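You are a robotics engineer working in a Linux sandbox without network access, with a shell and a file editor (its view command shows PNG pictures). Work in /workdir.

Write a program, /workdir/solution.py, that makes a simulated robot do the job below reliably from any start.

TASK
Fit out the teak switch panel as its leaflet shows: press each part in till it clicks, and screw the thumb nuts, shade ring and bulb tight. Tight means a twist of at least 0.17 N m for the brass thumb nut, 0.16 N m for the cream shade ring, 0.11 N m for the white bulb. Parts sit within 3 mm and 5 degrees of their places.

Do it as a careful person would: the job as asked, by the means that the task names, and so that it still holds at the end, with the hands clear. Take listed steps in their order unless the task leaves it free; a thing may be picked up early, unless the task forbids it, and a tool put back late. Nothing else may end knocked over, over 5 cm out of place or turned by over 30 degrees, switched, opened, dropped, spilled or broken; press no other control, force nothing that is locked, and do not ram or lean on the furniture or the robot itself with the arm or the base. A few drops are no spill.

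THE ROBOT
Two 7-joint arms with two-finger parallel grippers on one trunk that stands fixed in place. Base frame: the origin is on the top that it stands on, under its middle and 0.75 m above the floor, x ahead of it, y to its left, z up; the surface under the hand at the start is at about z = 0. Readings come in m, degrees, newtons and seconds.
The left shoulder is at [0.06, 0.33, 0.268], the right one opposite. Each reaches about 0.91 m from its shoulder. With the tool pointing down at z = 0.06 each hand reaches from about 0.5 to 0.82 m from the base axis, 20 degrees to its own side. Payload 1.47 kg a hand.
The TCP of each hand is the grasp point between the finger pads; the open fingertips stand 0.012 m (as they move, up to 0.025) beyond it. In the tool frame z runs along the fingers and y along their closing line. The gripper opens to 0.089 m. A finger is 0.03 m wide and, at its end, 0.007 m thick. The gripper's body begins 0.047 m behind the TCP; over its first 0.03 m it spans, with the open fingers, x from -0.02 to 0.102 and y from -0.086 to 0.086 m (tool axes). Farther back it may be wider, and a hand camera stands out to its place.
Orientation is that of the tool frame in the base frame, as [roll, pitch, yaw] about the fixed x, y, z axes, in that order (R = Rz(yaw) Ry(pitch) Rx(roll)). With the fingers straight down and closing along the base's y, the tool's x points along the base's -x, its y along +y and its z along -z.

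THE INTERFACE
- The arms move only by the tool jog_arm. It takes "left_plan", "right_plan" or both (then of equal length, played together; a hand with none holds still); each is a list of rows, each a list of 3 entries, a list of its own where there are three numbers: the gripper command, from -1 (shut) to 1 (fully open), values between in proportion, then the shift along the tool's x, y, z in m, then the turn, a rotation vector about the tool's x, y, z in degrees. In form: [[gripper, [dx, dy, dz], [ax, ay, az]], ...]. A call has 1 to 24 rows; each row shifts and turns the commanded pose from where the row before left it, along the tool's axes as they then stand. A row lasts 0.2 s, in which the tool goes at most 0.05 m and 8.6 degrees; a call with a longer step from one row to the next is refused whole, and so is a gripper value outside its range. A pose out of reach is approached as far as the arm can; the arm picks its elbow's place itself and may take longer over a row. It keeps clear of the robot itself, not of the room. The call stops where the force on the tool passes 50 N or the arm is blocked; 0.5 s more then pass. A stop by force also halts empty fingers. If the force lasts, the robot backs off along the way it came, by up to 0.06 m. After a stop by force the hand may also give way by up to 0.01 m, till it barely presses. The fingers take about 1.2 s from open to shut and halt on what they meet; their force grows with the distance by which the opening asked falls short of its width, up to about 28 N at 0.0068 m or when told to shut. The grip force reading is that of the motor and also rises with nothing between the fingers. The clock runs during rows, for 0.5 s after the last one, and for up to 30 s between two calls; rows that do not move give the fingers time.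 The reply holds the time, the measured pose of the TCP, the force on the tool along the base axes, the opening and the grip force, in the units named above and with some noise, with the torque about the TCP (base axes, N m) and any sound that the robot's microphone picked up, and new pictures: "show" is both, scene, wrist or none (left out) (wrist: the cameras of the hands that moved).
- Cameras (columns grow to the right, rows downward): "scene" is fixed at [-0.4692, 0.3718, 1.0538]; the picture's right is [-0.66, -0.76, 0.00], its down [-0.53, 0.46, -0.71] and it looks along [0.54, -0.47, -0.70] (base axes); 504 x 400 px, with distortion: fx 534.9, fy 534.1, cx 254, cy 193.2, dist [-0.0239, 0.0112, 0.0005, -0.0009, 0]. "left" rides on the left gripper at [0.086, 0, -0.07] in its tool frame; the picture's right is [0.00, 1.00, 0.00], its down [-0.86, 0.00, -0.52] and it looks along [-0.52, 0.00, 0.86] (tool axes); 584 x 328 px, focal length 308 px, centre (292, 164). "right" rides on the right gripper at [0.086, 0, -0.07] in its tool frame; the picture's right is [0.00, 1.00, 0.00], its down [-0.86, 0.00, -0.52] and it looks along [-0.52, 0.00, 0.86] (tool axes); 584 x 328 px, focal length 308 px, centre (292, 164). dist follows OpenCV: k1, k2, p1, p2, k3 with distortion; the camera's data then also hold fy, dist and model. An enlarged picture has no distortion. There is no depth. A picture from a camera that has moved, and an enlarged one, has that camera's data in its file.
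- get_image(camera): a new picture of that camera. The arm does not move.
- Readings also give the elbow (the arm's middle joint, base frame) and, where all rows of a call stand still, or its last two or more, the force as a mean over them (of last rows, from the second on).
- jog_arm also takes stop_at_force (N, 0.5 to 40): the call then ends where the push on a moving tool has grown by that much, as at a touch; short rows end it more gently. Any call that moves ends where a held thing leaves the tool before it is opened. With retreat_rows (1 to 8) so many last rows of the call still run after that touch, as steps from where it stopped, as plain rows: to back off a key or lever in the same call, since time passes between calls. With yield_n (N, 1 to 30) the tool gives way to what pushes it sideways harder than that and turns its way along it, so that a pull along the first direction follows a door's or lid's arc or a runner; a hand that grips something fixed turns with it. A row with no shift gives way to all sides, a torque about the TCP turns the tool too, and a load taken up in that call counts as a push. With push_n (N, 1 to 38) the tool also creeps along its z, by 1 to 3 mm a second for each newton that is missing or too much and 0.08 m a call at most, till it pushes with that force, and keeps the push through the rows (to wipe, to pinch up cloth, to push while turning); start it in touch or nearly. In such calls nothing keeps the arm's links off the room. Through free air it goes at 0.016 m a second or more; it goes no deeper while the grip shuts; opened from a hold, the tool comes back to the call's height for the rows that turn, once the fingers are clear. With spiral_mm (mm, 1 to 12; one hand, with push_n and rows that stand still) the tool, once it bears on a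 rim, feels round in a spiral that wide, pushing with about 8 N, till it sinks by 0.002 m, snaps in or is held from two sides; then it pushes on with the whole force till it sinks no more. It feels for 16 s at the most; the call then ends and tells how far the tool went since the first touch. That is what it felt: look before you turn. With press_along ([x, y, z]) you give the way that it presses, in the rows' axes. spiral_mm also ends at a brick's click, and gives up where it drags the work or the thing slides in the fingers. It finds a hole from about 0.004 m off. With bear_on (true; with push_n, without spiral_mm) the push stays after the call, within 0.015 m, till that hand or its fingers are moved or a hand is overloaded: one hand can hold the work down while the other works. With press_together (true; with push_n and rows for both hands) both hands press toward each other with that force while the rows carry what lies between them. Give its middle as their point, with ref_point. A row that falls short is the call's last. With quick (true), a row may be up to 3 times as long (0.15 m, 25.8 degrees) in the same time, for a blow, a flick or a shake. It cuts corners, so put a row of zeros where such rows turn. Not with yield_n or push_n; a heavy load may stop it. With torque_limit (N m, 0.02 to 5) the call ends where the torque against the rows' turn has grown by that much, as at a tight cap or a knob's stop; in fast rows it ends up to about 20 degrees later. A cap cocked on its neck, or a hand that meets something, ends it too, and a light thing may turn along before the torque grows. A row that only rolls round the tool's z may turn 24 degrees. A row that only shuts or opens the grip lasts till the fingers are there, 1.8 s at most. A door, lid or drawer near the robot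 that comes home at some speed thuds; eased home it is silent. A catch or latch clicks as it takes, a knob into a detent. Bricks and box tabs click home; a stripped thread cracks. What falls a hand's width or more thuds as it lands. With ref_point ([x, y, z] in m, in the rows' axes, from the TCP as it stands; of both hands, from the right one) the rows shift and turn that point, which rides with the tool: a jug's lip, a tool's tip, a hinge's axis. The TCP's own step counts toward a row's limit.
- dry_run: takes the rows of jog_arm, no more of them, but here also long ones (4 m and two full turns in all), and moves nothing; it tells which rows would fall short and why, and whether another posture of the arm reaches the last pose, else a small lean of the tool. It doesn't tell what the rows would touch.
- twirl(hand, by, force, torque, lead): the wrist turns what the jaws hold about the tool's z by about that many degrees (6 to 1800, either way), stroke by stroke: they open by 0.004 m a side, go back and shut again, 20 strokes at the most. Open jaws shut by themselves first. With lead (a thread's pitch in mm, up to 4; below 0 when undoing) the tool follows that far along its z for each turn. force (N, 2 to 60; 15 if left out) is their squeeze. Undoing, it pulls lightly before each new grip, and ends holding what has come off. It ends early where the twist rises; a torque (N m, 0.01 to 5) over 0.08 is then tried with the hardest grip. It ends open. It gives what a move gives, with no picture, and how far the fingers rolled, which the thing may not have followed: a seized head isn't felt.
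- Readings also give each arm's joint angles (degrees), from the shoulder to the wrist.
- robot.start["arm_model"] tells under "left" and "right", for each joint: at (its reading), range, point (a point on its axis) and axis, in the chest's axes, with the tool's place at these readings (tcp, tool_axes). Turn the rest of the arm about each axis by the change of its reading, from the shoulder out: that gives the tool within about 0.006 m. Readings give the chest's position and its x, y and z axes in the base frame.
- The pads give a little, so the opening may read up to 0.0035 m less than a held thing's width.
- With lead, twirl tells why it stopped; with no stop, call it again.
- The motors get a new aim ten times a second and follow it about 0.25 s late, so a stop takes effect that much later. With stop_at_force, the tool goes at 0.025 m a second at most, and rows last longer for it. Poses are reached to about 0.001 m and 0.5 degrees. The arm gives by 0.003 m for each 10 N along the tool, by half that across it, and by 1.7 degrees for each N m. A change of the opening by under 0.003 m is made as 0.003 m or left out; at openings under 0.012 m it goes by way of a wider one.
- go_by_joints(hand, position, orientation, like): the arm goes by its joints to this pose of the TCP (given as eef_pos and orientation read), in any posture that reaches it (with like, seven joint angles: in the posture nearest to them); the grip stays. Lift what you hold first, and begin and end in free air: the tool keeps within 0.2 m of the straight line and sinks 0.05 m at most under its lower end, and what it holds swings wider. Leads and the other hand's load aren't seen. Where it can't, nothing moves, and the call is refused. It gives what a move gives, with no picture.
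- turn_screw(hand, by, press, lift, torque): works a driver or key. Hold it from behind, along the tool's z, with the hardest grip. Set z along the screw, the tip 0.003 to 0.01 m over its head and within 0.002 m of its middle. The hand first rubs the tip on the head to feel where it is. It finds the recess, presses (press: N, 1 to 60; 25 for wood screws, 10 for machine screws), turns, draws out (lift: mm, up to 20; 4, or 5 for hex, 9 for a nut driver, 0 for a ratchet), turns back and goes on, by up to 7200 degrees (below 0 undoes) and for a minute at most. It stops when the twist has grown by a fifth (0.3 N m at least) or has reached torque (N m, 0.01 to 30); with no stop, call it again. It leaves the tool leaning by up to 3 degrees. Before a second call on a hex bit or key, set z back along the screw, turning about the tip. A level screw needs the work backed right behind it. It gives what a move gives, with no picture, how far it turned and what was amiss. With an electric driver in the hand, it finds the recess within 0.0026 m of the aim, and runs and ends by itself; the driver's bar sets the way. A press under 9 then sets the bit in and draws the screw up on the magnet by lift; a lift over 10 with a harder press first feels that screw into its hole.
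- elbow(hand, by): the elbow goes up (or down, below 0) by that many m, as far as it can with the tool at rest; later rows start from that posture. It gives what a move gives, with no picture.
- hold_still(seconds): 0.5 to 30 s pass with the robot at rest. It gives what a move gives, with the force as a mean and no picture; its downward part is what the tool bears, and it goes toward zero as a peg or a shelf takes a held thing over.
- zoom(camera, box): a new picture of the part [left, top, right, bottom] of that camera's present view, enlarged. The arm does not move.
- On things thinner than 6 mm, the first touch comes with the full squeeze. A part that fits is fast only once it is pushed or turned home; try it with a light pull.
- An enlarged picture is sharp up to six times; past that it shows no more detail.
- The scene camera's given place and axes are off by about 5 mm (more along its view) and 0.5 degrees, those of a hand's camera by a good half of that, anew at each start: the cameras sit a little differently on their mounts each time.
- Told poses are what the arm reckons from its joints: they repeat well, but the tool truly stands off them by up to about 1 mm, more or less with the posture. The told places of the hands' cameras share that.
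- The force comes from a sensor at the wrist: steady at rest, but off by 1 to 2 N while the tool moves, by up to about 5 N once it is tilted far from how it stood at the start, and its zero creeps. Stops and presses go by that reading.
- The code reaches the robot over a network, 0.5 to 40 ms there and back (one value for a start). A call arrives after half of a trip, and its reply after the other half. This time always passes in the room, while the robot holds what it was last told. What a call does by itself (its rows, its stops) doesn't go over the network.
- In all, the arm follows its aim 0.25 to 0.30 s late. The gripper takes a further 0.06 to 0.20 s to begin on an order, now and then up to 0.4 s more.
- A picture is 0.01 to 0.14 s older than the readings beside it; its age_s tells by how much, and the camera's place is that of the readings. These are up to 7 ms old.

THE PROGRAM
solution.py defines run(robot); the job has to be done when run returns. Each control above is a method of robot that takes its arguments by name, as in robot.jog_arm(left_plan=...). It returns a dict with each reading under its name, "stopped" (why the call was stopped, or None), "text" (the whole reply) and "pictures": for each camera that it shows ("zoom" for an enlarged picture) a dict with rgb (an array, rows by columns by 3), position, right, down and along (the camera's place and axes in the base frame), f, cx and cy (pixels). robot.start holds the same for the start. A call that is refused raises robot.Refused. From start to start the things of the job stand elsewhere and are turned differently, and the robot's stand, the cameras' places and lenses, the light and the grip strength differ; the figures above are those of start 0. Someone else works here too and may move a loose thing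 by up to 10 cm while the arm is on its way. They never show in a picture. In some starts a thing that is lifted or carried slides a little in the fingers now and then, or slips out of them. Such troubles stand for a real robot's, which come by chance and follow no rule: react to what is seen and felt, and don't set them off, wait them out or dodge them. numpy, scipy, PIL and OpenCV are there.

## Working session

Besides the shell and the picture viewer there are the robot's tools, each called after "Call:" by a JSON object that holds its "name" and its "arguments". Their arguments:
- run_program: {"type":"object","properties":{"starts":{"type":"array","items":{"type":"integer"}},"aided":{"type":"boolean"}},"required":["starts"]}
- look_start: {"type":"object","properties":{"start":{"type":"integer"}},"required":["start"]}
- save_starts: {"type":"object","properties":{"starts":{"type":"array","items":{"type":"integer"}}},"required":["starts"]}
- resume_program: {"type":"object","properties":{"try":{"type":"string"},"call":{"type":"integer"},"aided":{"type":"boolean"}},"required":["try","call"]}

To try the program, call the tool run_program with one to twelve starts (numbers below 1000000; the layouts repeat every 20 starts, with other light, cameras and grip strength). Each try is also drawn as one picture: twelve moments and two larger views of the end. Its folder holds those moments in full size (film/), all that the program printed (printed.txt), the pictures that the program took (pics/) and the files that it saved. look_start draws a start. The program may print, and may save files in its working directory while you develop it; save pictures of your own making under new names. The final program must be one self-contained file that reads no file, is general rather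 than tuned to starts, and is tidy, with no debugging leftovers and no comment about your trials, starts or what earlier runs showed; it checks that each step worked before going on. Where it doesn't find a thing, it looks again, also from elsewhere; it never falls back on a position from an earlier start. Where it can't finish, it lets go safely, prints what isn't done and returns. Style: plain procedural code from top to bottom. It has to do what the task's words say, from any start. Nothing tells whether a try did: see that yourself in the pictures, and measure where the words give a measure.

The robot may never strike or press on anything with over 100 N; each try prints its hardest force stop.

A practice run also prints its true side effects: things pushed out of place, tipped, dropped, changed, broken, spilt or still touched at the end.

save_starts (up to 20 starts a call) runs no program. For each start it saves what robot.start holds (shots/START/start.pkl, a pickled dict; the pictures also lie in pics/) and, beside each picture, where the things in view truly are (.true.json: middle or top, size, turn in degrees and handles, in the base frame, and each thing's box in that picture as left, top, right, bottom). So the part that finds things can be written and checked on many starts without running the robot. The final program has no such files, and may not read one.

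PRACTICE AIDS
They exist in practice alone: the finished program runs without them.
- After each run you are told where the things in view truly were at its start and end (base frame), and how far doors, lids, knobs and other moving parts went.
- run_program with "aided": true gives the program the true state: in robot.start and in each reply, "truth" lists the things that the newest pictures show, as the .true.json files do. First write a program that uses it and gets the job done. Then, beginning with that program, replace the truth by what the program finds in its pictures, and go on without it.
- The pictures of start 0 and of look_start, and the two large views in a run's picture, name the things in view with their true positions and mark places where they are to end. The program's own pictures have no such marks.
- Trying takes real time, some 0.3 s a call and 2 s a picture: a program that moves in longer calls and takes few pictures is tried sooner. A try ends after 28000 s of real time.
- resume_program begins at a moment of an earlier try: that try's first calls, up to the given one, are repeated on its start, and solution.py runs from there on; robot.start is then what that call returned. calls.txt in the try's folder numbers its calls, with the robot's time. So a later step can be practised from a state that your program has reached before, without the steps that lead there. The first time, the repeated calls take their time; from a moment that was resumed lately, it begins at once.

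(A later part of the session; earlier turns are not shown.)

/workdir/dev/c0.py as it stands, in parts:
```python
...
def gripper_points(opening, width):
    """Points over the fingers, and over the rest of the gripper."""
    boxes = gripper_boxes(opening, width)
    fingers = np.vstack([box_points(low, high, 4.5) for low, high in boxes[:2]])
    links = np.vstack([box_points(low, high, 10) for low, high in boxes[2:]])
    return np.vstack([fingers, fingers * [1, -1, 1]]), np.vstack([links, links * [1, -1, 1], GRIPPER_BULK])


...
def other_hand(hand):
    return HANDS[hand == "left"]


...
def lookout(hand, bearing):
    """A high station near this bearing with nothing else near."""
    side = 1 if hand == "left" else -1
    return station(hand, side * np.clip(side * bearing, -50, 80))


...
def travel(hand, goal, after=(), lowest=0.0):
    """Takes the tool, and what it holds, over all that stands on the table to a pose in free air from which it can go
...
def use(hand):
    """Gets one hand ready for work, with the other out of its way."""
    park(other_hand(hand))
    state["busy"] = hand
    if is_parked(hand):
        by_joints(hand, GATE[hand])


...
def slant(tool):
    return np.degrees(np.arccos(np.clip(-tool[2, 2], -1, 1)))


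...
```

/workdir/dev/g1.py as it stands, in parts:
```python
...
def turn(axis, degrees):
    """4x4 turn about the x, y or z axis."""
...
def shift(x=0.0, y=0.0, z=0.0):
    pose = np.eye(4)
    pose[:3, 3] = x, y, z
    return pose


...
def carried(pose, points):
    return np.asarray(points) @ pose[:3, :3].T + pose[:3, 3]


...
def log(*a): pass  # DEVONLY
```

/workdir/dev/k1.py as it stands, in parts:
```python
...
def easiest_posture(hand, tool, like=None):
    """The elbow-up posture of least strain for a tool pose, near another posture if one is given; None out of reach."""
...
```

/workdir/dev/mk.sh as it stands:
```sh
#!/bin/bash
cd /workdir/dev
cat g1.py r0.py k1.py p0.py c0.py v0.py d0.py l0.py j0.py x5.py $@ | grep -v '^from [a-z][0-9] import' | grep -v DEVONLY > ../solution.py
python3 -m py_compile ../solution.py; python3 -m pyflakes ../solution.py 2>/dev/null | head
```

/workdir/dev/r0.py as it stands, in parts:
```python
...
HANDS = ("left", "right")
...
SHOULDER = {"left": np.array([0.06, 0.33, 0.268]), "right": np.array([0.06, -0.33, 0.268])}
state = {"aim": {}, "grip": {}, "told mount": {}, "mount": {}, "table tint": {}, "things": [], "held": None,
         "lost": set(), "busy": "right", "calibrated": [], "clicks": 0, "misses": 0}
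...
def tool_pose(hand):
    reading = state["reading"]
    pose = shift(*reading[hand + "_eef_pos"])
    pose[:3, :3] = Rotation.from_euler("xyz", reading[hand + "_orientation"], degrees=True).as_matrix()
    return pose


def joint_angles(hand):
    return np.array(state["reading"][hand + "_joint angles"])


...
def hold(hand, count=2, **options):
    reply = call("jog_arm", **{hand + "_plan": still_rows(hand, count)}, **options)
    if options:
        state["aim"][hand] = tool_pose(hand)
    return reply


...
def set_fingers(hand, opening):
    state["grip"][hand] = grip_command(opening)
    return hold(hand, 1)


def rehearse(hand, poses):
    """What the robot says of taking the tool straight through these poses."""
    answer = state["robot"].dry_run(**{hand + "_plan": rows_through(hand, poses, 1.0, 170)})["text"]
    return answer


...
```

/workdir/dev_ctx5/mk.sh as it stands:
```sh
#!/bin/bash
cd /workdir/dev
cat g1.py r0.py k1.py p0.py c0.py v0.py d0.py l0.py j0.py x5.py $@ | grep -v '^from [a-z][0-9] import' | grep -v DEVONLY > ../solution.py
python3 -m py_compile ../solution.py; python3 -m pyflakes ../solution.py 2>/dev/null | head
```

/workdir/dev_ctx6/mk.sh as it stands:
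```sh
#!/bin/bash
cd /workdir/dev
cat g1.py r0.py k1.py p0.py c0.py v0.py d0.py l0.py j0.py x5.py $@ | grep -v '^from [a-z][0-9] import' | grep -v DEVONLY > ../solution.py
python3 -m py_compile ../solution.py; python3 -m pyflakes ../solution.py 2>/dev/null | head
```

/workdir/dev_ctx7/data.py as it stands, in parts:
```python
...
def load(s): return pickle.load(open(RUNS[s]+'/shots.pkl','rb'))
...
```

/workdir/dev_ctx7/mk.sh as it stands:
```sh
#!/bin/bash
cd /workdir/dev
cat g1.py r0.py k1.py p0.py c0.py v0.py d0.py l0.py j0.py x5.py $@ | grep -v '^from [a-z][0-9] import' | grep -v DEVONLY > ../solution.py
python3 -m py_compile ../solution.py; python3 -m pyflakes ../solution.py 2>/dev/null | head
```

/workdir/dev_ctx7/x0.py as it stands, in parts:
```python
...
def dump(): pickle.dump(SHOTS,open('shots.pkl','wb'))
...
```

```bash
cd /workdir/runs; awk '/===== \(.knob/{f=1} f' 036_start110/log.txt | grep -v "^SHOT" | cut -c1-260 | head -60
```

```text
===== ('knob', (134, -45, 45.5)) 1630 65
  t1634 go_ r 194.2 -273.2 149.8 | 179.7 -46.1 -119.5 F 0.8 0.2 0.4 T 0.03 0.10 -0.06 g 0.0538 0.0 q 30 -19 14 154 -9 89 164   
  t1635 jog r 193.9 -272.8 111.6 | 180.0 -46.0 -119.8 F 0.4 0.1 0.4 T 0.05 0.07 -0.02 g 0.0889 0.0 q 29 -13 14 156 -10 81 167   
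  t1636 jog r 193.8 -273.2 111.7 | -180.0 -46.0 -119.9 F 0.6 0.2 0.2 T 0.02 0.09 -0.04 g 0.0889 0.1 q 29 -13 14 156 -10 81 167   
SPOT [ 0.159 -0.331  0.015] ('knob', 0.68)
LOOK knob [ 0.16  -0.331  0.01 ] [('knob', 0.68, 1.0, [0.0, 0.0, 0.0], [])]
  t1668 jog r 193.8 -273.1 111.6 | -180.0 -46.0 -119.9 F 0.7 0.0 0.2 T 0.04 0.10 -0.06 g 0.0 22.4 q 29 -13 14 156 -10 81 167   
  t1669 jog r 193.8 -273.1 111.6 | -180.0 -46.0 -119.9 F 0.7 0.0 0.3 T 0.05 0.10 -0.06 g 0.0 22.4 q 29 -13 14 156 -10 81 167   
  t1670 jog r 193.8 -273.1 111.6 | -180.0 -46.0 -119.9 F 0.7 0.0 0.3 T 0.05 0.09 -0.05 g 0.0 22.8 q 29 -13 14 156 -10 81 167   
  t1671 jog r 193.7 -273.4 150.7 | -179.9 -45.9 -119.9 F 0.7 0.2 0.2 T 0.02 0.11 -0.06 g 0.0 23.0 q 29 -20 14 154 -9 89 164   
  t1672 jog r 193.4 -273.3 209.2 | 180.0 -45.9 -119.9 F 0.6 0.1 0.3 T 0.04 0.08 -0.05 g 0.0 22.8 q 29 -26 14 149 -9 100 161   
  t1674 go_ r 196.4 -393.1 192.3 | 150.2 0.2 -150.0 F 0.7 0.0 -0.1 T 0.01 0.08 0.03 g 0.0 22.9 q -40 -40 -1 156 9 92 108   
   dry 4 right hand would fall short: row 1, 2 (row 1: the arm would meet the robot's body; short by 0.01 m and 0.0 degrees; another posture of the arm reaches the last pose)
TRAVEL no descent
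  t1678 go_ r 115.4 -645.5 360.5 | 179.9 0.1 -80.2 F 0.5 -0.2 0.4 T 0.03 0.08 -0.02 g 0.0 23.0 q -77 -30 -2 123 -1 87 1   
  t1679 jog r 115.6 -645.3 360.2 | 179.9 0.1 -80.2 F 0.5 0.0 0.0 T 0.01 0.08 -0.02 g 0.0 22.4 q -77 -30 -2 123 -1 87 1   
  t1681 go_ r -273.5 -728.9 300.9 | 179.9 0.1 -130.0 F 0.2 0.0 0.1 T 0.02 0.02 -0.02 g 0.0 22.6 q -126 8 -4 95 1 77 -0   
  t1684 go_ l 114.5 645.9 360.2 | 179.9 -0.2 80.2 F 0.3 0.9 -0.2 T -0.14 0.04 0.02 g 0.0889 0.0 q -78 -30 -2 123 -1 87 1   
  t1687 jog l 115.9 645.4 359.5 | 179.9 -0.2 80.1 F 0.3 0.5 -0.1 T -0.07 0.04 0.01 g 0.0 22.7 q -78 -30 -2 123 -1 87 1   
  t1688 jog l 115.8 645.4 359.5 | 179.9 -0.2 80.1 F 0.2 0.6 0.0 T -0.09 0.02 0.01 g 0.0 22.4 q -78 -30 -2 123 -1 87 1   
  t1690 go_ l -273.0 728.8 299.6 | -179.8 0.0 130.0 F 0.1 0.7 -0.3 T -0.11 0.02 0.01 g 0.0 22.7 q -126 8 -4 96 0 76 -0   
  t1693 go_ r 114.3 -646.0 359.9 | -180.0 -0.1 -79.9 F 0.4 0.0 -0.1 T 0.00 0.06 0.00 g 0.0 23.0 q -77 -30 -2 123 -1 87 1   
  t1694 jog r 115.7 -645.5 360.5 | -180.0 -0.1 -79.8 F 0.5 -0.1 0.1 T 0.03 0.07 -0.02 g 0.0 22.2 q -77 -30 -2 123 -1 87 1   
  t1695 jog r 115.6 -645.5 360.4 | -180.0 -0.1 -79.8 F 0.5 -0.2 0.1 T 0.03 0.07 -0.02 g 0.0 22.6 q -77 -30 -2 123 -1 87 1   
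  t1696 jog r 115.6 -645.5 360.4 | -180.0 -0.1 -79.8 F 0.5 -0.2 0.1 T 0.03 0.07 -0.02 g 0.0 22.6 q -77 -30 -2 123 -1 87 1   
  t1697 jog r 115.6 -645.5 360.4 | -180.0 -0.1 -79.8 F 0.3 -0.1 0.1 T 0.02 0.05 -0.02 g 0.0 22.7 q -77 -30 -2 123 -1 87 1   
  t1700 go_ r 181.3 -367.3 140.6 | 150.1 0.1 -150.0 F 0.8 -0.2 0.2 T 0.04 0.07 0.02 g 0.0 23.0 q -39 -43 1 167 11 84 108   
   dry 4 right hand would fall short: row 1, 2 (row 1: the arm would meet the robot's body; short by 0.01 m and 0.0 degrees; another posture of the arm reaches the last pose)
TRAVEL no descent
  t1701 jog r 181.2 -367.2 140.4 | 150.1 0.1 -149.9 F 0.8 -0.2 0.0 T 0.04 0.08 0.03 g 0.0 23.2 q -39 -43 1 167 11 84 108   
  t1704 go_ r 115.5 -645.0 360.4 | 179.9 0.1 -80.0 F 0.5 0.3 0.2 T -0.03 0.06 -0.02 g 0.0 23.1 q -77 -30 -2 123 -1 87 1   
  t1705 jog r 115.5 -645.1 360.1 | 179.9 0.1 -80.0 F 0.4 0.0 0.1 T 0.01 0.05 -0.02 g 0.0 22.6 q -77 -30 -2 123 -1 87 1   
  t1708 go_ r -272.9 -729.2 300.7 | 179.9 0.1 -129.7 F 0.2 0.0 0.0 T 0.01 0.03 -0.02 g 0.0 23.2 q -126 8 -4 95 0 77 -0   
  t1710 go_ l 114.3 645.4 359.8 | 180.0 -0.1 79.9 F 0.4 0.9 -0.1 T -0.14 0.06 0.02 g 0.0 23.4 q -78 -30 -2 123 -1 87 1   
  t1712 jog l 115.4 644.8 359.8 | -179.9 -0.1 79.9 F 0.3 0.9 -0.1 T -0.14 0.04 0.02 g 0.0 22.5 q -78 -30 -2 123 -1 87 1   
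  t1713 jog l 115.3 644.9 359.9 | -179.9 -0.1 79.9 F 0.4 0.9 0.0 T -0.14 0.06 0.01 g 0.0 22.3 q -78 -30 -2 123 -1 87 1   
  t1714 jog l 115.3 644.9 359.8 | -179.9 -0.1 79.9 F 0.4 1.0 0.0 T -0.16 0.06 0.02 g 0.0 22.8 q -78 -30 -2 123 -1 87 1   
  t1716 go_ l -272.9 728.8 300.1 | -179.8 0.0 129.9 F 0.2 0.9 0.0 T -0.13 0.02 0.02 g 0.0 22.9 q -126 8 -4 96 0 77 -0   
  t1719 go_ r 114.7 -645.6 360.1 | 180.0 0.0 -79.8 F 0.4 0.0 0.3 T 0.01 0.05 -0.02 g 0.0 22.6 q -78 -30 -2 123 -1 87 1   
  t1720 jog r 115.7 -645.0 360.0 | 180.0 0.0 -79.8 F 0.4 -0.1 0.3 T 0.01 0.05 -0.02 g 0.0 22.6 q -78 -30 -2 123 -1 87 1   
  t1721 jog r 116.0 -645.3 360.1 | 180.0 0.0 -79.8 F 0.4 0.0 0.2 T 0.01 0.05 -0.02 g 0.0 23.2 q -78 -30 -2 123 -1 87 1   
  t1722 jog r 116.0 -645.3 360.1 | 180.0 0.0 -79.8 F 0.4 0.0 0.2 T 0.01 0.05 -0.02 g 0.0 22.8 q -78 -30 -2 123 -1 87 1   
  t1723 jog r 116.0 -645.3 360.1 | 180.0 0.0 -79.8 F 0.4 0.2 0.2 T -0.01 0.05 -0.02 g 0.0 22.5 q -78 -30 -2 123 -1 87 1   
  t1726 go_ r 181.1 -367.1 140.2 | 150.0 -0.2 -149.9 F 0.4 -0.1 0.1 T 0.02 0.04 0.02 g 0.0 22.6 q -39 -43 1 167 11 84 108   
   dry 4 right hand would fall short: row 1, 2 (row 1: the arm would meet the robot's body; short by 0.01 m and 0.0 degrees; another posture of the arm reaches the last pose)
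TRAVEL no descent
  t1727 jog r 181.3 -367.7 140.5 | 150.0 -0.2 -149.9 F 0.8 0.1 0.1 T 0.00 0.07 0.03 g 0.0 22.6 q -39 -43 1 167 11 84 108   
  t1730 go_ r 115.8 -645.1 360.2 | -179.8 0.0 -80.0 F 0.5 0.1 0.1 T 0.00 0.07 -0.02 g 0.0 22.5 q -77 -30 -2 123 -1 87 1   
  t1731 jog r 115.7 -645.2 360.2 | -179.8 0.0 -80.0 F 0.3 0.1 0.1 T 0.01 0.04 -0.03 g 0.0 23.0 q -77 -30 -2 123 -1 87 1   
  t1733 go_ r -273.7 -728.8 299.8 | -179.9 0.1 -130.0 F 0.5 0.0 0.4 T 0.01 0.07 -0.02 g 0.0 22.8 q -125 8 -5 95 1 77 -0   
  t1736 go_ l 114.7 645.4 359.8 | -179.9 -0.1 80.1 F 0.2 0.9 -0.1 T -0.14 0.04 0.01 g 0.0 22.9 q -78 -30 -2 123 -1 87 1   
  t1737 jog l 115.9 645.0 359.7 | -179.9 -0.1 80.1 F 0.2 1.0 0.0 T -0.16 0.03 0.01 g 0.0 22.4 q -78 -30 -2 124 -1 87 1   
  t1738 jog l 115.8 645.0 359.8 | -179.9 -0.1 80.1 F 0.1 1.0 -0.2 T -0.16 0.02 0.01 g 0.0 22.8 q -78 -30 -2 124 -1 87 1   
  t1741 go_ l -273.0 729.3 300.1 | -179.8 -0.1 129.9 F 0.2 1.2 0.0 T -0.18 0.03 0.01 g 0.0 22.4 q -126 8 -4 96 0 76 -0   
  t1744 go_ r 115.5 -645.9 360.1 | 180.0 -0.1 -80.3 F 0.4 0.1 0.1 T -0.01 0.06 -0.02 g 0.0 22.6 q -77 -30 -2 123 -1 87 1   
  t1745 jog r 116.3 -644.9 359.9 | 180.0 -0.1 -80.3 F 0.3 0.1 0.2 T 0.00 0.04 -0.03 g 0.0 22.4 q -77 -30 -2 123 -1 87 2   
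  t1746 jog r 116.2 -644.9 360.0 | 180.0 -0.1 -80.3 F 0.3 0.1 0.2 T 0.00 0.03 -0.03 g 0.0 22.7 q -77 -30 -2 123 -1 87 1   
  t1747 jog r 116.2 -644.9 360.0 | 180.0 -0.1 -80.3 F 0.4 0.1 0.2 T 0.00 0.05 -0.03 g 0.0 23.6 q -77 -30 -2 123 -1 87 1   
  t1749 go_ r -275.5 -727.3 299.1 | 179.9 0.4 -129.9 F 0.2 0.2 -0.2 T 0.00 0.03 -0.02 g 0.0 21.9 q -126 8 -5 95 1 77 -1   
  t1751 go_ l 114.4 645.5 359.8 | -180.0 -0.1 80.1 F 0.4 1.0 -0.1 T -0.15 0.05 0.01 g 0.0 23.1 q -78 -30 -2 123 -1 87 1   
```

```bash
cd /workdir/runs; awk '/===== \(.red/{f=1} f' 036_start16/log.txt | grep -v "^SHOT" | cut -c1-230 | head -40; echo; awk '/===== \(.thumb nut., \(83/{f=1} f' 036_start13/log.txt | grep -v "^SHOT" | cut -c1-230 | head -12;  awk '/===== \(.thumb nut., \(-143/{f=1} f' 036_start13/log.txt | grep -v "^SHOT\|^  t" | cut -c1-230 | head -12
```

```text
===== ('red module', (-117, -45, 15)) 108 34
  t139 jog l 272.5 -175.5 209.8 | 179.9 -16.0 80.1 F -0.2 0.2 -0.1 T -0.03 -0.03 -0.01 g 0.0888 0.0 q 75 28 -6 81 -5 85 151   
  t143 go_ l 265.3 84.1 359.9 | 179.9 -0.1 -30.2 F 0.5 -0.2 -0.1 T 0.03 0.09 0.01 g 0.0888 0.1 q 48 -30 1 123 1 87 19   
  t146 go_ l 106.4 -200.0 210.8 | -179.9 -46.1 -140.2 F 0.2 1.5 -0.7 T -0.19 0.08 0.11 g 0.0888 0.0 q 102 6 -32 124 64 52 -111   
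  t148 jog l 106.6 -199.6 125.3 | -179.9 -46.2 -140.2 F 0.2 1.4 -0.6 T -0.18 0.08 0.11 g 0.0888 0.0 q 102 17 -31 125 77 52 -125   
  t148 jog l 106.3 -199.4 125.5 | -179.9 -46.1 -140.2 F 0.1 1.3 -0.7 T -0.19 0.07 0.12 g 0.0888 0.0 q 102 17 -31 125 77 52 -125   
SPOT [ 0.118 -0.211  0.015] ('white socket', 0.89)
SPOT [ 0.047 -0.236  0.015] ('red module', 0.66)
LOOK red module [ 0.053 -0.242  0.022] [('red module', 0.66, 1.0, [-2.0, -0.0, -0.0], [])]
  t155 jog l 106.2 -198.9 149.4 | -179.9 -46.1 -140.1 F 0.6 1.3 -0.6 T -0.18 0.12 0.07 g 0.0888 0.1 q 102 13 -32 125 73 52 -121   
  t157 jog l 106.1 -199.5 209.9 | -179.9 -46.1 -140.1 F 0.5 1.6 -0.5 T -0.21 0.09 0.11 g 0.0888 0.0 q 102 6 -32 124 64 52 -111   
  t160 go_ l 379.3 316.2 360.1 | -179.9 -0.1 -58.2 F 0.1 -0.2 -0.2 T 0.02 0.02 0.00 g 0.0888 0.0 q 3 -30 -1 123 -0 87 -55   
  t162 go_ l 115.3 645.0 360.5 | 179.9 0.1 80.0 F 0.2 -0.2 -0.1 T 0.02 0.03 0.00 g 0.0888 0.1 q -77 -30 -2 123 -1 87 1   
  t163 jog l 115.8 644.7 360.5 | 180.0 0.1 79.8 F 0.1 -0.3 -0.1 T 0.05 0.01 0.00 g 0.0888 0.1 q -77 -30 -2 123 -1 87 1   
  t165 go_ l -274.9 727.5 300.5 | 179.9 0.3 130.1 F 0.3 -0.1 -0.1 T 0.01 0.04 0.00 g 0.0888 0.1 q -133 8 3 95 -0 77 0   
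  t167 go_ r 114.3 -645.6 360.1 | 179.8 0.2 -80.2 F 0.1 -0.1 -0.3 T 0.00 0.01 0.00 g 0.0888 0.1 q -77 -30 -2 123 -1 87 1   
  t170 jog r 115.9 -644.9 360.1 | 179.8 0.2 -80.1 F 0.0 -0.1 -0.2 T 0.01 0.01 0.00 g 0.0304 0.0 q -77 -30 -2 123 -1 87 1   
REHEARSED right 9.1 True
TRAVEL no swing
  t172 jog r 115.8 -644.9 360.1 | 179.8 0.2 -80.2 F 0.0 -0.2 -0.3 T 0.02 0.00 0.00 g 0.0304 0.1 q -77 -30 -2 123 -1 87 1   
  t172 go_ r 115.8 -644.9 360.1 | 179.8 0.2 -80.2 F 0.0 -0.2 -0.3 T 0.02 0.00 0.00 g 0.0304 0.1 q -77 -30 -2 123 -1 87 1   
REHEARSED right 9.9 True
TRAVEL no swing
  t177 jog r 115.8 -644.9 360.1 | 179.8 0.2 -80.2 F 0.0 -0.1 -0.3 T 0.01 0.00 0.00 g 0.0304 0.0 q -77 -30 -2 123 -1 87 1   
  t178 go_ r 115.7 -644.9 360.1 | 179.8 0.2 -80.2 F 0.0 -0.1 -0.2 T 0.02 0.00 0.00 g 0.0304 0.0 q -77 -30 -2 123 -1 87 1   
  t180 jog r 115.8 -644.9 360.1 | 179.8 0.2 -80.2 F -0.1 -0.1 -0.3 T 0.01 0.00 0.00 g 0.0356 0.1 q -77 -30 -2 123 -1 87 1   
REHEARSED right 9.9 True
TRAVEL no swing
  t182 jog r 115.8 -644.9 360.1 | 179.8 0.2 -80.2 F 0.0 -0.1 -0.3 T 0.02 0.00 0.00 g 0.0356 0.0 q -77 -30 -2 123 -1 87 1   
  t182 go_ r 115.8 -644.9 360.1 | 179.8 0.2 -80.2 F 0.0 -0.1 -0.3 T 0.01 0.01 0.00 g 0.0356 0.0 q -77 -30 -2 123 -1 87 1   
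  t184 jog r 115.8 -644.9 360.0 | 179.8 0.2 -80.2 F 0.0 -0.2 -0.4 T 0.02 0.00 0.00 g 0.0304 0.0 q -77 -30 -2 123 -1 87 1   
REHEARSED right 10.0 True
TRAVEL no swing
  t186 jog r 115.8 -644.9 360.0 | 179.8 0.2 -80.1 F -0.1 -0.1 -0.4 T 0.02 0.00 0.00 g 0.0304 0.1 q -77 -30 -2 123 -1 87 1   
  t186 go_ r 115.8 -644.9 360.0 | 179.8 0.2 -80.2 F 0.0 -0.1 -0.5 T 0.01 0.00 0.00 g 0.0304 0.1 q -77 -30 -2 123 -1 87 1   
  t190 jog r 115.8 -644.9 360.0 | 179.8 0.2 -80.1 F 0.1 -0.2 -0.4 T 0.03 0.02 0.00 g 0.0356 0.0 q -77 -30 -2 123 -1 87 1   
REHEARSED right 10.6 True
TRAVEL no swing
  t191 jog r 115.8 -644.9 360.0 | 179.8 0.2 -80.1 F -0.1 -0.2 -0.5 T 0.03 0.00 0.00 g 0.0356 0.0 q -77 -30 -2 123 -1 87 1   
  t192 go_ r 115.8 -644.9 360.0 | 179.8 0.2 -80.1 F 0.0 -0.1 -0.4 T 0.02 0.00 0.00 g 0.0356 0.1 q -77 -30 -2 123 -1 87 1   

===== ('thumb nut', (83, -45, 56)) 1033 566
  t1034 jog l 132.8 -208.5 109.9 | 179.5 -45.8 -139.9 F 0.6 0.3 -3.0 T -0.21 0.33 -0.01 g 0.089 0.0 q 52 20 19 122 64 42 -121   ['head pan, tilt: [-29.4, 62.8]']
  t1035 jog l 132.9 -208.6 110.3 | 179.6 -45.8 -139.9 F 0.7 0.4 -3.0 T -0.22 0.34 -0.03 g 0.089 0.1 q 52 20 19 122 64 41 -121   ['head pan, tilt: [-29.4, 62.8]']
SPOT [ 0.089 -0.247  0.015] ('thumb nut', 0.74)
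LOOK thumb nut [ 0.086 -0.251  0.009] [('thumb nut', 0.74, 1.0, [0.0, -0.0, 0.0], [])]
SETBACK thumb nut no fingertip gets to the thumb nut
  t1066 jog l 132.8 -207.7 150.8 | 179.6 -45.7 -139.8 F 0.6 0.2 -3.3 T -0.22 0.34 -0.04 g 0.089 0.0 q 52 15 19 122 60 45 -116   ['head pan, tilt: [-29.4, 62.8]']
  t1067 jog l 133.1 -207.6 109.7 | -179.9 -46.3 -139.7 F 0.8 0.3 -2.9 T -0.22 0.33 -0.04 g 0.089 0.2 q 54 19 17 123 66 42 -123   ['head pan, tilt: [-29.4, 62.8]']
  t1068 jog l 132.9 -207.5 109.9 | -179.9 -46.2 -139.7 F 0.8 0.2 -2.9 T -0.20 0.34 -0.06 g 0.089 0.1 q 54 19 17 123 66 42 -123   ['head pan, tilt: [-29.4, 62.8]']
SPOT [ 0.088 -0.246  0.015] ('thumb nut', 0.72)
LOOK thumb nut [ 0.086 -0.251  0.009] [('thumb nut', 0.72, 1.0, [-0.0, 0.0, 0.0], [])]
SETBACK thumb nut no fingertip gets to the thumb nut
===== ('thumb nut', (-143, -45, 56)) 575 86
SPOT [ 0.089 -0.247  0.015] ('thumb nut', 0.72)
LOOK thumb nut [ 0.086 -0.251  0.009] [('thumb nut', 0.72, 1.0, [0.0, 0.0, 0.0], [])]
SETBACK thumb nut no fingertip gets to the thumb nut
SPOT [ 0.089 -0.246  0.015] ('thumb nut', 0.76)
LOOK thumb nut [ 0.086 -0.251  0.009] [('thumb nut', 0.76, 1.0, [-0.0, -0.0, 0.0], [])]
SETBACK thumb nut no fingertip gets to the thumb nut
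SPOT [ 0.089 -0.247  0.015] ('thumb nut', 0.73)
LOOK thumb nut [ 0.086 -0.251  0.009] [('thumb nut', 0.73, 1.0, [-0.0, -0.0, 0.0], [])]
SETBACK thumb nut no fingertip gets to the thumb nut
SPOT [ 0.089 -0.246  0.015] ('thumb nut', 0.74)
LOOK thumb nut [ 0.086 -0.251  0.009] [('thumb nut', 0.74, 1.0, [0.0, 1.0, 0.0], [])]
```

```bash
cd /workdir/dev; ls -lt | head -24; ls -d ../runs/03* ../runs/02[5-9]* | tr '\n' ' '
```

```text
total 380
-rw-r--r-- 1 agent agent 28142 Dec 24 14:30 j0.py
-rw-r--r-- 1 agent agent  5379 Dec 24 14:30 r0.py
-rw-r--r-- 1 agent agent 10601 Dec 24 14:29 l0.py
-rw-r--r-- 1 agent agent   418 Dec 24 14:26 x8.py
-rw-r--r-- 1 agent agent   760 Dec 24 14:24 x7.py
-rw-r--r-- 1 agent agent 24374 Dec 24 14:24 c0.py
-rw-r--r-- 1 agent agent  1046 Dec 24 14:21 sm.py
-rw-r--r-- 1 agent agent   686 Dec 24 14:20 t17.py
-rw-r--r-- 1 agent agent  4519 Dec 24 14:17 g1.py
-rw-r--r-- 1 agent agent  3836 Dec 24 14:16 k1.py
-rw-r--r-- 1 agent agent  2401 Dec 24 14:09 x6.py
-rw-r--r-- 1 agent agent   979 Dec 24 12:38 t15.py
-rw-r--r-- 1 agent agent  1463 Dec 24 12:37 t16.py
-rw-r--r-- 1 agent agent 15184 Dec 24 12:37 d0.py
-rw-r--r-- 1 agent agent  2583 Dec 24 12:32 t10.py
-rw-r--r-- 1 agent agent 10481 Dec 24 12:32 p0.py
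-rw-r--r-- 1 agent agent  2229 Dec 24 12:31 x5.py
-rw-r--r-- 1 agent agent  2916 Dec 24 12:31 rec.py
-rw-r--r-- 1 agent agent  1477 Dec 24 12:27 t14.py
-rw-r--r-- 1 agent agent  2986 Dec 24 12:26 t13.py
-rw-r--r-- 1 agent agent   317 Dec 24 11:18 ed.py
-rw-r--r-- 1 agent agent   393 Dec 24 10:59 t12.py
-rw-r--r-- 1 agent agent   413 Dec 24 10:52 a.py
../runs/025_start10 ../runs/026_start10 ../runs/026_start2 ../runs/026_start3 ../runs/026_start4 ../runs/026_start6 ../runs/026_start7 ../runs/026_start8 ../runs/026_start9 ../runs/027_start10 ../runs/028_start0 ../runs/029_start4 ../runs/030_start102 ../runs/030_start104 ../runs/030_start108 ../runs/030_start109 ../runs/030_start110 ../runs/030_start112 ../runs/030_start117 ../runs/030_start118 ../runs/031_start4 ../runs/032_start2 ../runs/032_start4 ../runs/033_start4 ../runs/034_start4 ../runs/035_start104 ../runs/036_start11 ../runs/036_start110 ../runs/036_start117 ../runs/036_start13 ../runs/036_start14 ../runs/036_start15 ../runs/036_start16 ../runs/036_start19 
```

```bash
cd /workdir/dev; cat x6.py; echo ----; cat x7.py; echo ----; cat x8.py; echo ---; head -c 2500 ../runs/032_start4/printed.txt; echo; head -c 1500 ../runs/031_start4/printed.txt
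```

```text
def arm_frames(hand, joints):
    q = np.array(joints) * JOINT_SENSE[hand]
    elbow = shift(*SHOULDER[hand]) @ turn("z", q[0]) @ turn("y", q[1]) @ turn("z", q[2]) @ shift(*UPPER_ARM)
    wrist = elbow @ turn("y", q[3]) @ shift(*FOREARM) @ turn("z", q[4]) @ turn("y", q[5])
    return elbow, wrist, wrist @ shift(*WRIST) @ turn("z", q[6] + 180)
def run(robot):
    state.update(robot=robot, reading=robot.start)
    for hand in HANDS:
        state["aim"][hand], state["grip"][hand] = tool_pose(hand), 1.0
        log(apart(arm_frames(hand,state["reading"][hand+"_joint angles"])[2],tool_pose(hand)))
    def goj(hand,pose,tag):
        p=easiest_posture(hand, pose); q0=np.array(state["reading"][hand+"_joint angles"]); t0=state["reading"]["clock"]; a=tool_pose(hand)[:3,3]; b=pose[:3,3]
        path=np.array([arm_frames(hand,q0+s*(p["joints"]-q0))[2][:3,3] for s in np.linspace(0,1,30)])
        u=np.clip((path-a)@(b-a)/max(1e-6,(b-a)@(b-a)),0,1); dev=np.linalg.norm(path-a-u[:,None]*(b-a),axis=1).max(); sink=min(a[2],b[2])-path[:,2].min()
        try:
            r=call("go_by_joints", hand=hand, position=pose[:3, 3].tolist(), like=p["joints"].tolist(),
             orientation=Rotation.from_matrix(pose[:3, :3]).as_euler("xyz", degrees=True).tolist())
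            log(tag,f"dq {np.abs(p['joints']-q0).round()} dev {dev:.2f} sink {sink:.3f} time {r['clock']-t0:.1f} miss {np.abs(p['joints']-r[hand+'_joint angles']).max():.0f}",np.round(apart(pose,tool_pose(hand)),4))
        except robot.Refused as e: log(tag,"REFUSED",f"dev {dev:.2f} sink {sink:.3f}",e)
    use("left")
    down=turn("x",180)
    rng=np.random.default_rng(0); n=0
    while n<30:
        pose=shift(rng.uniform(0.12,0.45),rng.uniform(-0.25,0.6),0.22)@turn("z",rng.uniform(0,360))@turn("y",rng.choice([0,20,45]))@turn("z",rng.choice([0,180]))@down
        p=easiest_posture("left",pose)
        if p and p["strain"]<3 and crowding("left",pose,gripper_points(WIDEST,WIDEST),trunk())<1: goj("left",pose,"RND"); n+=1
    goj("left",shift(0.42,0.3,0.25)@down,"A")
    goj("left",shift(0.27,0.25,0.07)@down,"low1")
    goj("left",shift(0.27,-0.24,0.07)@turn("z",-90)@down,"low2 across board")
    goj("left",shift(0.3,0,0.25)@down,"B")
    goj("left",shift(0.6,0,0.12)@down,"into stand")
    goj("left",shift(0.3,0,0.25)@down,"B")
    goj("left",shift(0.3,0,0.025)@down,"into board")
    goj("left",shift(0.3,0,0.25)@down,"B")
----
def run(robot):
    state.update(robot=robot, reading=robot.start)
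    for hand in HANDS:
        state["aim"][hand], state["grip"][hand] = tool_pose(hand), 1.0
    use("left")
    for a,b in [(shift(0.6,0.3,0.13)@turn("z",-60)@turn("x",180),shift(0.5,-0.1,0.13)@turn("z",20)@turn("x",180)),(shift(0.3,0.45,0.06)@turn("z",-100)@turn("x",180),shift(0.2,-0.25,0.06)@turn("z",0)@turn("x",180)@turn("y",10))]:
        log("go",travel("left",a,lowest=0.25)); q0=joint_angles("left"); pb=easiest_posture("left",b)
        log([posture_of("left",j)["tool"][:3,3].round(3).tolist() for j in np.linspace(q0,pb["joints"],8)])
        try: by_joints("left",pb)
        except Setback: pass
        log("SHARE",(joint_angles("left")-q0)/(pb["joints"]-q0),pb["joints"]-q0)
----
def run(robot):
    state.update(robot=robot, reading=robot.start)
    for hand in HANDS:
        state["aim"][hand], state["grip"][hand] = tool_pose(hand), 1.0
    h="left"
    state["grip"][h]=grip_command(0.0396)
    def pic():
        hold(h,2); robot.zoom(camera=h,box=[146,110,438,328])
    pic(); set_fingers(h,0); pic()
    for dz in (0.005,0.02,0.025,0.08):
        jog(h,[raised(state["aim"][h],dz)]); pic()
---
Traceback (most recent call last):
  File "solution.py", line 2282, in run
    survey(); log_things()
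    ~~~~~~^^
  File "solution.py", line 1592, in survey
    views = survey_views()
  File "solution.py", line 1517, in survey_views
    views.append(view_from(hand, aimed(hand, np.array([0.31, y, 0]), 0.4, -90, STRAIGHT_DOWN), 0.25))
                 ~~~~~~~~~^^^^^^^^^^^^^^^^^^^^^^^^^^^^^^^^^^^^^^^^^^^^^^^^^^^^^^^^^^^^^^^^^^^^^^^^^^
  File "solution.py", line 1494, in view_from
    use(hand)
    ~~~^^^^^^
  File "solution.py", line 755, in use
    park(other_hand(hand))
    ~~~~^^^^^^^^^^^^^^^^^^
  File "solution.py", line 749, in park
    reach(hand, GATE[hand]["tool"])
    ~~~~~^^^^^^^^^^^^^^^^^^^^^^^^^^
  File "solution.py", line 735, in reach
    raise Setback("there is no way for the arm")
<run_path>.Setback: there is no way for the arm
```

```bash
cd /workdir/dev; cat > x9.py <<'E'
def run(robot):
    state.update(robot=robot, reading=robot.start)
    for hand in HANDS:
        state["aim"][hand], state["grip"][hand] = tool_pose(hand), 1.0
    rng=np.random.default_rng(1); data=[]; T0=time.time()
    for hand,N in (("left",130),("right",130)):
        use(hand)
        travel(hand, lookout(hand,-50 if hand=="left" else 20)["tool"], lowest=0.3)
        for gap in (0.0,0.04):
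            set_fingers(hand,gap); hold(hand,4); n=0
            pts=np.vstack(gripper_points(gap,gap))
            while n<N/2:
                bearing=rng.uniform(-10,125) if hand=="left" else rng.uniform(-120,120)
                axes=turn("z",bearing+rng.uniform(-100,100))@turn("y",rng.uniform(0,55))@turn("z",rng.uniform(0,360))@turn("x",180)
                z=rng.choice([0.004,0.02,0.05,0.1])-carried(axes,pts)[:,2].min()
                def pose(r): return shift(*SHOULDER["right"][:2],z)@shift(*turn("z",bearing)[:3,0]*r)@axes
                if not easiest_posture(hand,pose(0.22)): continue
                n+=1
                lo,hi=0.04,0.24; texts=[]
                for k in range(6):
                    r=(lo+hi)/2; t=rehearse(hand,[pose(r)]); texts.append((r,t))
                    if "no clear posture" in t: lo=r
                    else: hi=r
                data.append(dict(hand=hand,gap=gap,bearing=bearing,lo=lo,hi=hi,pose=pose(hi),texts=texts,other=joint_angles(other_hand(hand))))
            log(hand,gap,time.time()-T0)
            pickle.dump(data,open("oracle.pkl","wb"))
E
./mk.sh x9.py
```

```text
(no output)
```

Call:
{"name": "run_program", "arguments": {"starts": [13], "aided": true}}

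```text
start 13: the program ran to its end; ended at 43 s after 1586 calls; force stops 0; side effects: none; picture: runs/037_start13/film.png
truly, at the start (base frame, m): teak board middle [0.292, -0.222, 0.034], turned -87.0 degrees; cream cover strip middle [0.425, -0.22, 0.005], turned -90.0 degrees; red indicator module middle [0.129, 0.208, 0.022], turned 120.0 degrees; white switch module middle [0.261, 0.114, 0.022], turned -66.0 degrees; white switch module middle [0.37, 0.105, 0.022], turned -26.0 degrees; brown switch module middle [0.18, 0.149, 0.022], turned -86.0 degrees; white switch module middle [0.132, -0.189, 0.022], turned -13.0 degrees; brown switch module middle [0.222, 0.2, 0.022], turned -120.0 degrees; black bell push module middle [0.196, 0.001, 0.022], turned 3.0 degrees; brass thumb nut middle [0.086, -0.251, 0.009], turned 116.0 degrees; brass thumb nut middle [0.084, -0.158, 0.009], turned -74.0 degrees; porcelain fuse carrier middle [0.105, -0.013, 0.022], turned -102.0 degrees; porcelain fuse carrier middle [0.381, 0.034, 0.022], turned -174.0 degrees; brown socket module middle [0.343, -0.65, 0.015], turned -174.0 degrees; black charger middle [0.255, -0.684, 0.011], turned 79.0 degrees; green night light middle [0.514, -0.534, 0.031], turned 109.0 degrees
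truly, at the end (base frame, m): teak board middle [0.292, -0.222, 0.034], turned -87.0 degrees; cream cover strip middle [0.425, -0.22, 0.005], turned -90.0 degrees; red indicator module middle [0.129, 0.208, 0.022], turned 120.0 degrees; white switch module middle [0.261, 0.114, 0.022], turned -66.0 degrees; white switch module middle [0.37, 0.105, 0.022], turned -26.0 degrees; brown switch module middle [0.18, 0.149, 0.022], turned -86.0 degrees; white switch module middle [0.132, -0.189, 0.022], turned -13.0 degrees; brown switch module middle [0.222, 0.2, 0.022], turned -120.0 degrees; black bell push module middle [0.196, 0.001, 0.022], turned 3.0 degrees; brass thumb nut middle [0.086, -0.251, 0.009], turned 116.0 degrees; brass thumb nut middle [0.084, -0.158, 0.009], turned -74.0 degrees; porcelain fuse carrier middle [0.105, -0.013, 0.022], turned -102.0 degrees; porcelain fuse carrier middle [0.381, 0.034, 0.022], turned -174.0 degrees; white socket module middle [0.159, -0.605, 0.015], turned 164.0 degrees; brown socket module middle [0.343, -0.65, 0.015], turned -174.0 degrees; black charger middle [0.255, -0.684, 0.011], turned 79.0 degrees
```

```bash
cd /workdir/dev; tail -4 ../runs/037_start13/log.txt | cut -c1-200; cat > t18.py <<'E'
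import pickle,collections,re
from c0 import *
np.set_printoptions(precision=3,suppress=True,linewidth=200,legacy='1.25')
D=pickle.load(open('../runs/037_start13/oracle.pkl','rb'))
c=collections.Counter(re.sub(r'[\d.]+','#',t) for d in D for r,t in d['texts'])
for k,v in c.most_common(14): print(v,k[:230])
rows=[]
for d in D:
    f,b=[carried(d['pose'],p) for p in gripper_points(d['gap'],d['gap'])]
    rr=lambda p:np.linalg.norm(p[:,:2]-SHOULDER['right'][:2],axis=1)
    rows.append((d['hand'],d['gap'],d['hi'],rr(f).min(),f[rr(f).argmin(),2],rr(b).min(),b[rr(b).argmin(),2],slant(d['pose']),d['bearing']))
for h in HANDS:
    R=np.array([r[1:] for r in rows if r[0]==h]); m=np.minimum(R[:,2],R[:,4])
    print(h,np.percentile(m,[0,5,10,25,50,75,90,100]))
    print(R[np.argsort(R[:,1])][:22])
E
OMP_NUM_THREADS=1 python3 t18.py
```

```text
right 0.0 313.17337346076965
  t40 jog r 360.7 -221.0 359.5 | -179.9 0.1 19.8 F 0.2 0.0 0.2 T 0.01 0.02 0.00 g 0.04 0.0 q 19 -30 0 123 0 87 -0   ['head pan, tilt: [-29.4, 62.8]']
  t42 jog r 360.7 -221.1 359.5 | -179.9 0.1 19.8 F 0.2 0.0 0.2 T 0.01 0.02 0.00 g 0.04 0.0 q 19 -30 0 123 0 87 -0   ['head pan, tilt: [-29.4, 62.8]']
right 0.04 411.65193223953247
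622 every row is in reach
139 right hand would fall short: row # (row #: the arm would meet the robot's body; short by # m and # degrees; no clear posture reaches the last pose from here)
111 left hand would fall short: row # (row #: the arm would meet the robot's body; short by # m and # degrees; no clear posture reaches the last pose from here)
108 right hand would fall short: row # (row #: the arm would meet the robot's body; short by # m and # degrees; another posture of the arm reaches the last pose)
51 left hand would fall short: row # (row #: the arm would meet the robot's body; short by # m and # degrees; no clear posture reaches the last pose from here; it does with the tool turned by [-#, -#, #] degrees about the base axes)
43 right hand would fall short: row # (row #: the arm would meet the robot's body; short by # m and # degrees; no clear posture reaches the last pose from here; it does with the tool turned by [#, #, #] degrees about the base axes)
43 right hand would fall short: row # (row #: the arm would meet the robot's body; short by # m and # degrees; no clear posture reaches the last pose from here; it does with the tool turned by [#, #, -#] degrees about the base axes)
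40 left hand would fall short: row # (row #: the arm would meet the robot's body; short by # m and # degrees; another posture of the arm reaches the last pose)
35 right hand would fall short: row # (row #: the arm would meet the robot's body; short by # m and # degrees; no clear posture reaches the last pose from here; it does with the tool turned by [-#, #, #] degrees about the base axes)
32 left hand would fall short: row # (row #: the arm would meet the robot's body; short by # m and # degrees; no clear posture reaches the last pose from here; it does with the tool turned by [-#, #, #] degrees about the base axes)
31 left hand would fall short: row # (row #: the arm would meet the robot's body; short by # m and # degrees; no clear posture reaches the last pose from here; it does with the tool turned by [-#, #, -#] degrees about the base axes)
29 right hand would fall short: row # (row #: joint #, # at its end (# is at the shoulder); short by # m and # degrees; another posture of the arm reaches the last pose)
28 right hand would fall short: row # (row #: the arm would meet the robot's body; short by # m and # degrees; no clear posture reaches the last pose from here; it does with the tool turned by [-#, -#, #] degrees about the base axes)
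25 left hand would fall short: row # (row #: the arm would meet the other arm; short by # m and # degrees; no clear posture reaches the last pose from here)
left [0.043 0.048 0.054 0.06  0.064 0.071 0.076 0.216]
[[  0.      0.087   0.062   0.023   0.067   0.135  33.358  90.028]
 [  0.      0.09    0.066   0.026   0.071   0.123  33.715  74.171]
 [  0.      0.09    0.07    0.112   0.06    0.228  40.347 104.345]
 [  0.      0.09    0.066   0.033   0.057   0.15   23.717  87.915]
 [  0.04    0.09    0.067   0.114   0.071   0.235  29.623  33.216]
 [  0.      0.093   0.069   0.029   0.063   0.11   42.822  63.054]
 [  0.04    0.093   0.063   0.062   0.065   0.172  27.348  99.906]
 [  0.      0.093   0.067   0.062   0.065   0.145  29.902  99.387]
 [  0.      0.096   0.073   0.037   0.043   0.14   11.51   91.009]
 [  0.      0.096   0.073   0.068   0.046   0.171  14.305 105.105]
 [  0.      0.096   0.076   0.071   0.045   0.173  21.794  83.33 ]
 [  0.      0.099   0.08    0.124   0.063   0.194  24.662  88.074]
 [  0.      0.099   0.078   0.02    0.066   0.119  28.067 118.524]
 [  0.      0.099   0.078   0.116   0.044   0.217  16.225  58.319]
 [  0.      0.099   0.074   0.016   0.07    0.115  28.684  74.41 ]
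 [  0.      0.099   0.078   0.045   0.061   0.112  25.076  46.824]
 [  0.      0.099   0.078   0.065   0.049   0.131  14.539  70.936]
 [  0.      0.099   0.071   0.028   0.097   0.063  52.08  120.202]
 [  0.      0.099   0.076   0.031   0.079   0.146  36.937 118.81 ]
 [  0.      0.099   0.076   0.069   0.067   0.127  48.704 114.077]
 [  0.      0.099   0.073   0.07    0.085   0.151  41.417  58.782]
 [  0.04    0.099   0.071   0.149   0.064   0.212  45.211 115.937]]
right [0.044 0.053 0.054 0.058 0.065 0.073 0.079 0.217]
[[   0.       0.084    0.062    0.145    0.064    0.183   51.376   77.112]
 [   0.       0.09     0.063    0.111    0.078    0.182   51.215 -117.669]
 [   0.       0.09     0.067    0.12     0.055    0.19    35.638  -83.77 ]
 [   0.       0.09     0.067    0.039    0.044    0.143   19.108   85.923]
 [   0.       0.09     0.066    0.127    0.062    0.191   28.996  -62.807]
 [   0.04     0.09     0.064    0.138    0.08     0.243   41.356 -116.308]
 [   0.       0.093    0.068    0.142    0.087    0.172   50.938  -54.772]
 [   0.       0.093    0.067    0.071    0.053    0.198   50.709   92.411]
 [   0.       0.093    0.074    0.13     0.059    0.192   35.289  -25.563]
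 [   0.       0.093    0.072    0.129    0.074    0.2     54.21   -59.165]
 [   0.       0.093    0.072    0.123    0.06     0.195   26.442  -39.843]
 [   0.       0.093    0.074    0.074    0.058    0.136   53.455  -73.531]
 [   0.04     0.093    0.069    0.123    0.044    0.227   23.766  102.125]
 [   0.       0.096    0.075    0.03     0.081    0.106   39.947 -118.674]
 [   0.       0.096    0.068    0.039    0.082    0.155   33.056   81.786]
 [   0.       0.096    0.069    0.117    0.088    0.225   31.712  116.903]
 [   0.       0.096    0.072    0.041    0.064    0.107   45.47    49.356]
 [   0.04     0.099    0.061    0.131    0.058    0.207   33.537   73.005]
 [   0.       0.099    0.075    0.028    0.065    0.134   24.422  103.714]
 [   0.       0.099    0.076    0.065    0.074    0.151   45.538   65.968]
 [   0.       0.102    0.075    0.026    0.098    0.064   44.592   30.754]
 [   0.       0.102    0.073    0.138    0.104    0.17    50.836  -23.761]]
```

```bash
cd /workdir/dev; cat > t19.py <<'E'
import pickle,collections,re
from c0 import *
from scipy.optimize import least_squares
np.set_printoptions(precision=3,suppress=True,linewidth=200,legacy='1.25')
D=pickle.load(open('../runs/037_start13/oracle.pkl','rb'))
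C=SHOULDER['right']
for d in D:
    t=[t for r,t in d['texts'] if r==d['lo']]
    d['why']=re.search(r'\(row 1: ([^;]*);',t[0]).group(1) if t else 'none'
    d['mid']=shift(*turn('z',d['bearing'])[:3,0]*(d['lo']-d['hi'])/2)@d['pose']
print(collections.Counter((d['hand'],d['why'][:40]) for d in D))
P=np.array([d['mid'] for d in D]); gap=np.array([d['gap'] for d in D]); ok=np.array([d['hi']<0.235 for d in D])
def rad(p): # tool-frame point -> radius and z
    w=P[:,:3,:3]@np.array(p)+P[:,:3,3]; return np.linalg.norm(w[:,:2]-C[:2],axis=1),w[:,2]
for p in [(0,0,0.02),(0,0,0),(0,0,-0.03),(0,0,-0.06),(0,0,-0.1),(0,0,-0.15),(0,0,-0.2),(0,0,-0.25),(0.086,0,-0.07),(0.086,0,-0.09)]:
    r,z=rad(p); print(p,np.sort(r)[[0,2,5,10,20,40,80,130]])
for g in (0,0.04):
  for p in [(0,0.02,0),(0,0.04,-0.03),(0,0.05,-0.06)]:
    r=np.minimum(rad(p)[0],rad((p[0],-p[1],p[2]))[0]); print(g,p,np.sort(r[gap==g])[[0,2,5,10,20,40,80]])
E
OMP_NUM_THREADS=1 python3 t19.py
```

```text
Traceback (most recent call last):
  File "/workdir/dev/t19.py", line 9, in <module>
    d['why']=re.search(r'\(row 1: ([^;]*);',t[0]).group(1) if t else 'none'
             ^^^^^^^^^^^^^^^^^^^^^^^^^^^^^^^^^^^^^^^^^^
AttributeError: 'NoneType' object has no attribute 'group'
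```

```bash
cd /workdir/dev; sed -i "s/re.search(r'\\\\(row 1: (\[^;\]\*);',t\[0\]).group(1) if t else 'none'/t[0].split('(',1)[1][7:47] if t else 'none'/" t19.py; grep why t19.py | head -1; OMP_NUM_THREADS=1 python3 t19.py
```

```text
    d['why']=t[0].split('(',1)[1][7:47] if t else 'none'
Counter({('right', "the arm would meet the robot's body; sho"): 115, ('left', "the arm would meet the robot's body; sho"): 100, ('left', 'the arm would meet the other arm; short '): 29, ('right', 'joint 2, 4 at its end (1 is at the shoul'): 11, ('right', 'joint 4, 7 at its end (1 is at the shoul'): 3, ('left', 'joint 7 at its end (1 is at the shoulder'): 1, ('right', 'joint 4 at its end (1 is at the shoulder'): 1})
(0, 0, 0.02) [0.076 0.077 0.08  0.083 0.085 0.091 0.099 0.109]
(0, 0, 0) [0.082 0.088 0.088 0.088 0.092 0.098 0.107 0.113]
(0, 0, -0.03) [0.094 0.096 0.098 0.1   0.105 0.109 0.116 0.122]
(0, 0, -0.06) [0.105 0.105 0.108 0.109 0.111 0.118 0.123 0.131]
(0, 0, -0.1) [0.114 0.114 0.115 0.116 0.121 0.125 0.133 0.143]
(0, 0, -0.15) [0.116 0.12  0.122 0.124 0.127 0.134 0.146 0.162]
(0, 0, -0.2) [0.116 0.122 0.125 0.126 0.134 0.142 0.16  0.18 ]
(0, 0, -0.25) [0.117 0.123 0.125 0.129 0.139 0.151 0.174 0.197]
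(0.086, 0, -0.07) [0.07  0.077 0.078 0.08  0.084 0.088 0.117 0.167]
(0.086, 0, -0.09) [0.079 0.082 0.085 0.086 0.088 0.093 0.125 0.17 ]
0 (0, 0.02, 0) [0.067 0.074 0.075 0.08  0.084 0.09  0.103]
0 (0, 0.04, -0.03) [0.07  0.072 0.073 0.076 0.08  0.084 0.103]
0 (0, 0.05, -0.06) [0.069 0.072 0.074 0.076 0.08  0.085 0.113]
0.04 (0, 0.02, 0) [0.085 0.086 0.087 0.09  0.093 0.099 0.107]
0.04 (0, 0.04, -0.03) [0.081 0.084 0.084 0.085 0.089 0.093 0.107]
0.04 (0, 0.05, -0.06) [0.078 0.08  0.083 0.085 0.087 0.093 0.114]
```

```bash
cd /workdir/dev; cat >> t19.py <<'E'
body=np.array(["robot's body" in d['why'] for d in D])&ok; left=np.array([d['hand']=='left' for d in D])
def spheres(x):
    # fingers (y offset, z, R), links (y, z, R), axis spheres, camera
    S=[]
    for s in (1,-1):
        S.append((np.stack([0*gap,s*(gap/2*x[0]+x[1]),x[2]+0*gap],1),x[3]))
        S.append((np.stack([0*gap,s*(gap/2*x[4]+x[5]),x[6]+0*gap],1),x[7]))
    for z,R in ((x[8],x[9]),(x[10],x[11]),(x[12],x[13])): S.append((np.tile([0,0,z],(len(gap),1)),R))
    S.append((np.tile([x[14],0,x[15]],(len(gap),1)),x[16]))
    return S
def margins(x):
    M=[]
    for p,R in spheres(x):
        w=np.einsum('nij,nj->ni',P[:,:3,:3],p)+P[:,:3,3]
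        M.append(np.hypot(np.linalg.norm(w[:,:2]-C[:2],axis=1),np.maximum(w[:,2]-x[17],0))-R)
    return np.array(M)
x0=np.array([1,.005,.015,.075, .5,.035,-.04,.075, -.07,.107,-.13,.118,-.2,.12, .086,-.08,.08,.25])
def res(x):
    m=margins(x).min(0); return np.r_[np.where(body&left,m,np.minimum(m,0))*1000,(x-x0)*20]
x=least_squares(res,x0,loss='soft_l1',f_scale=1.5).x
print(x); M=margins(x); m=M.min(0)
for name,sel in(('left body',body&left),('right body',body&~left),('left other',~body&left&ok)): print(name,np.percentile(m[sel]*1000,[0,5,25,50,75,90,95,100]).round(1),np.bincount(M.argmin(0)[sel],minlength=8))
E
OMP_NUM_THREADS=1 python3 t19.py | tail -4
```

```text
[ 0.993 -0.     0.011  0.088  0.513  0.037 -0.049  0.086 -0.076  0.112 -0.134  0.122 -0.2    0.122  0.088 -0.081  0.085  0.251]
left body [-8.7 -6.2 -1.   3.   6.8 12.3 15.5 83.5] [19 15 15 16  4 10  0 19]
right body [-8.7 -5.8 -1.   3.2  9.  12.8 15.2 81.4] [23 16 20 19 11  2  0 22]
left other [-5.8 -4.  -1.2  1.3  3.7  9.9 12.1 21. ] [ 2  5  3  6  2  2  0 10]
```

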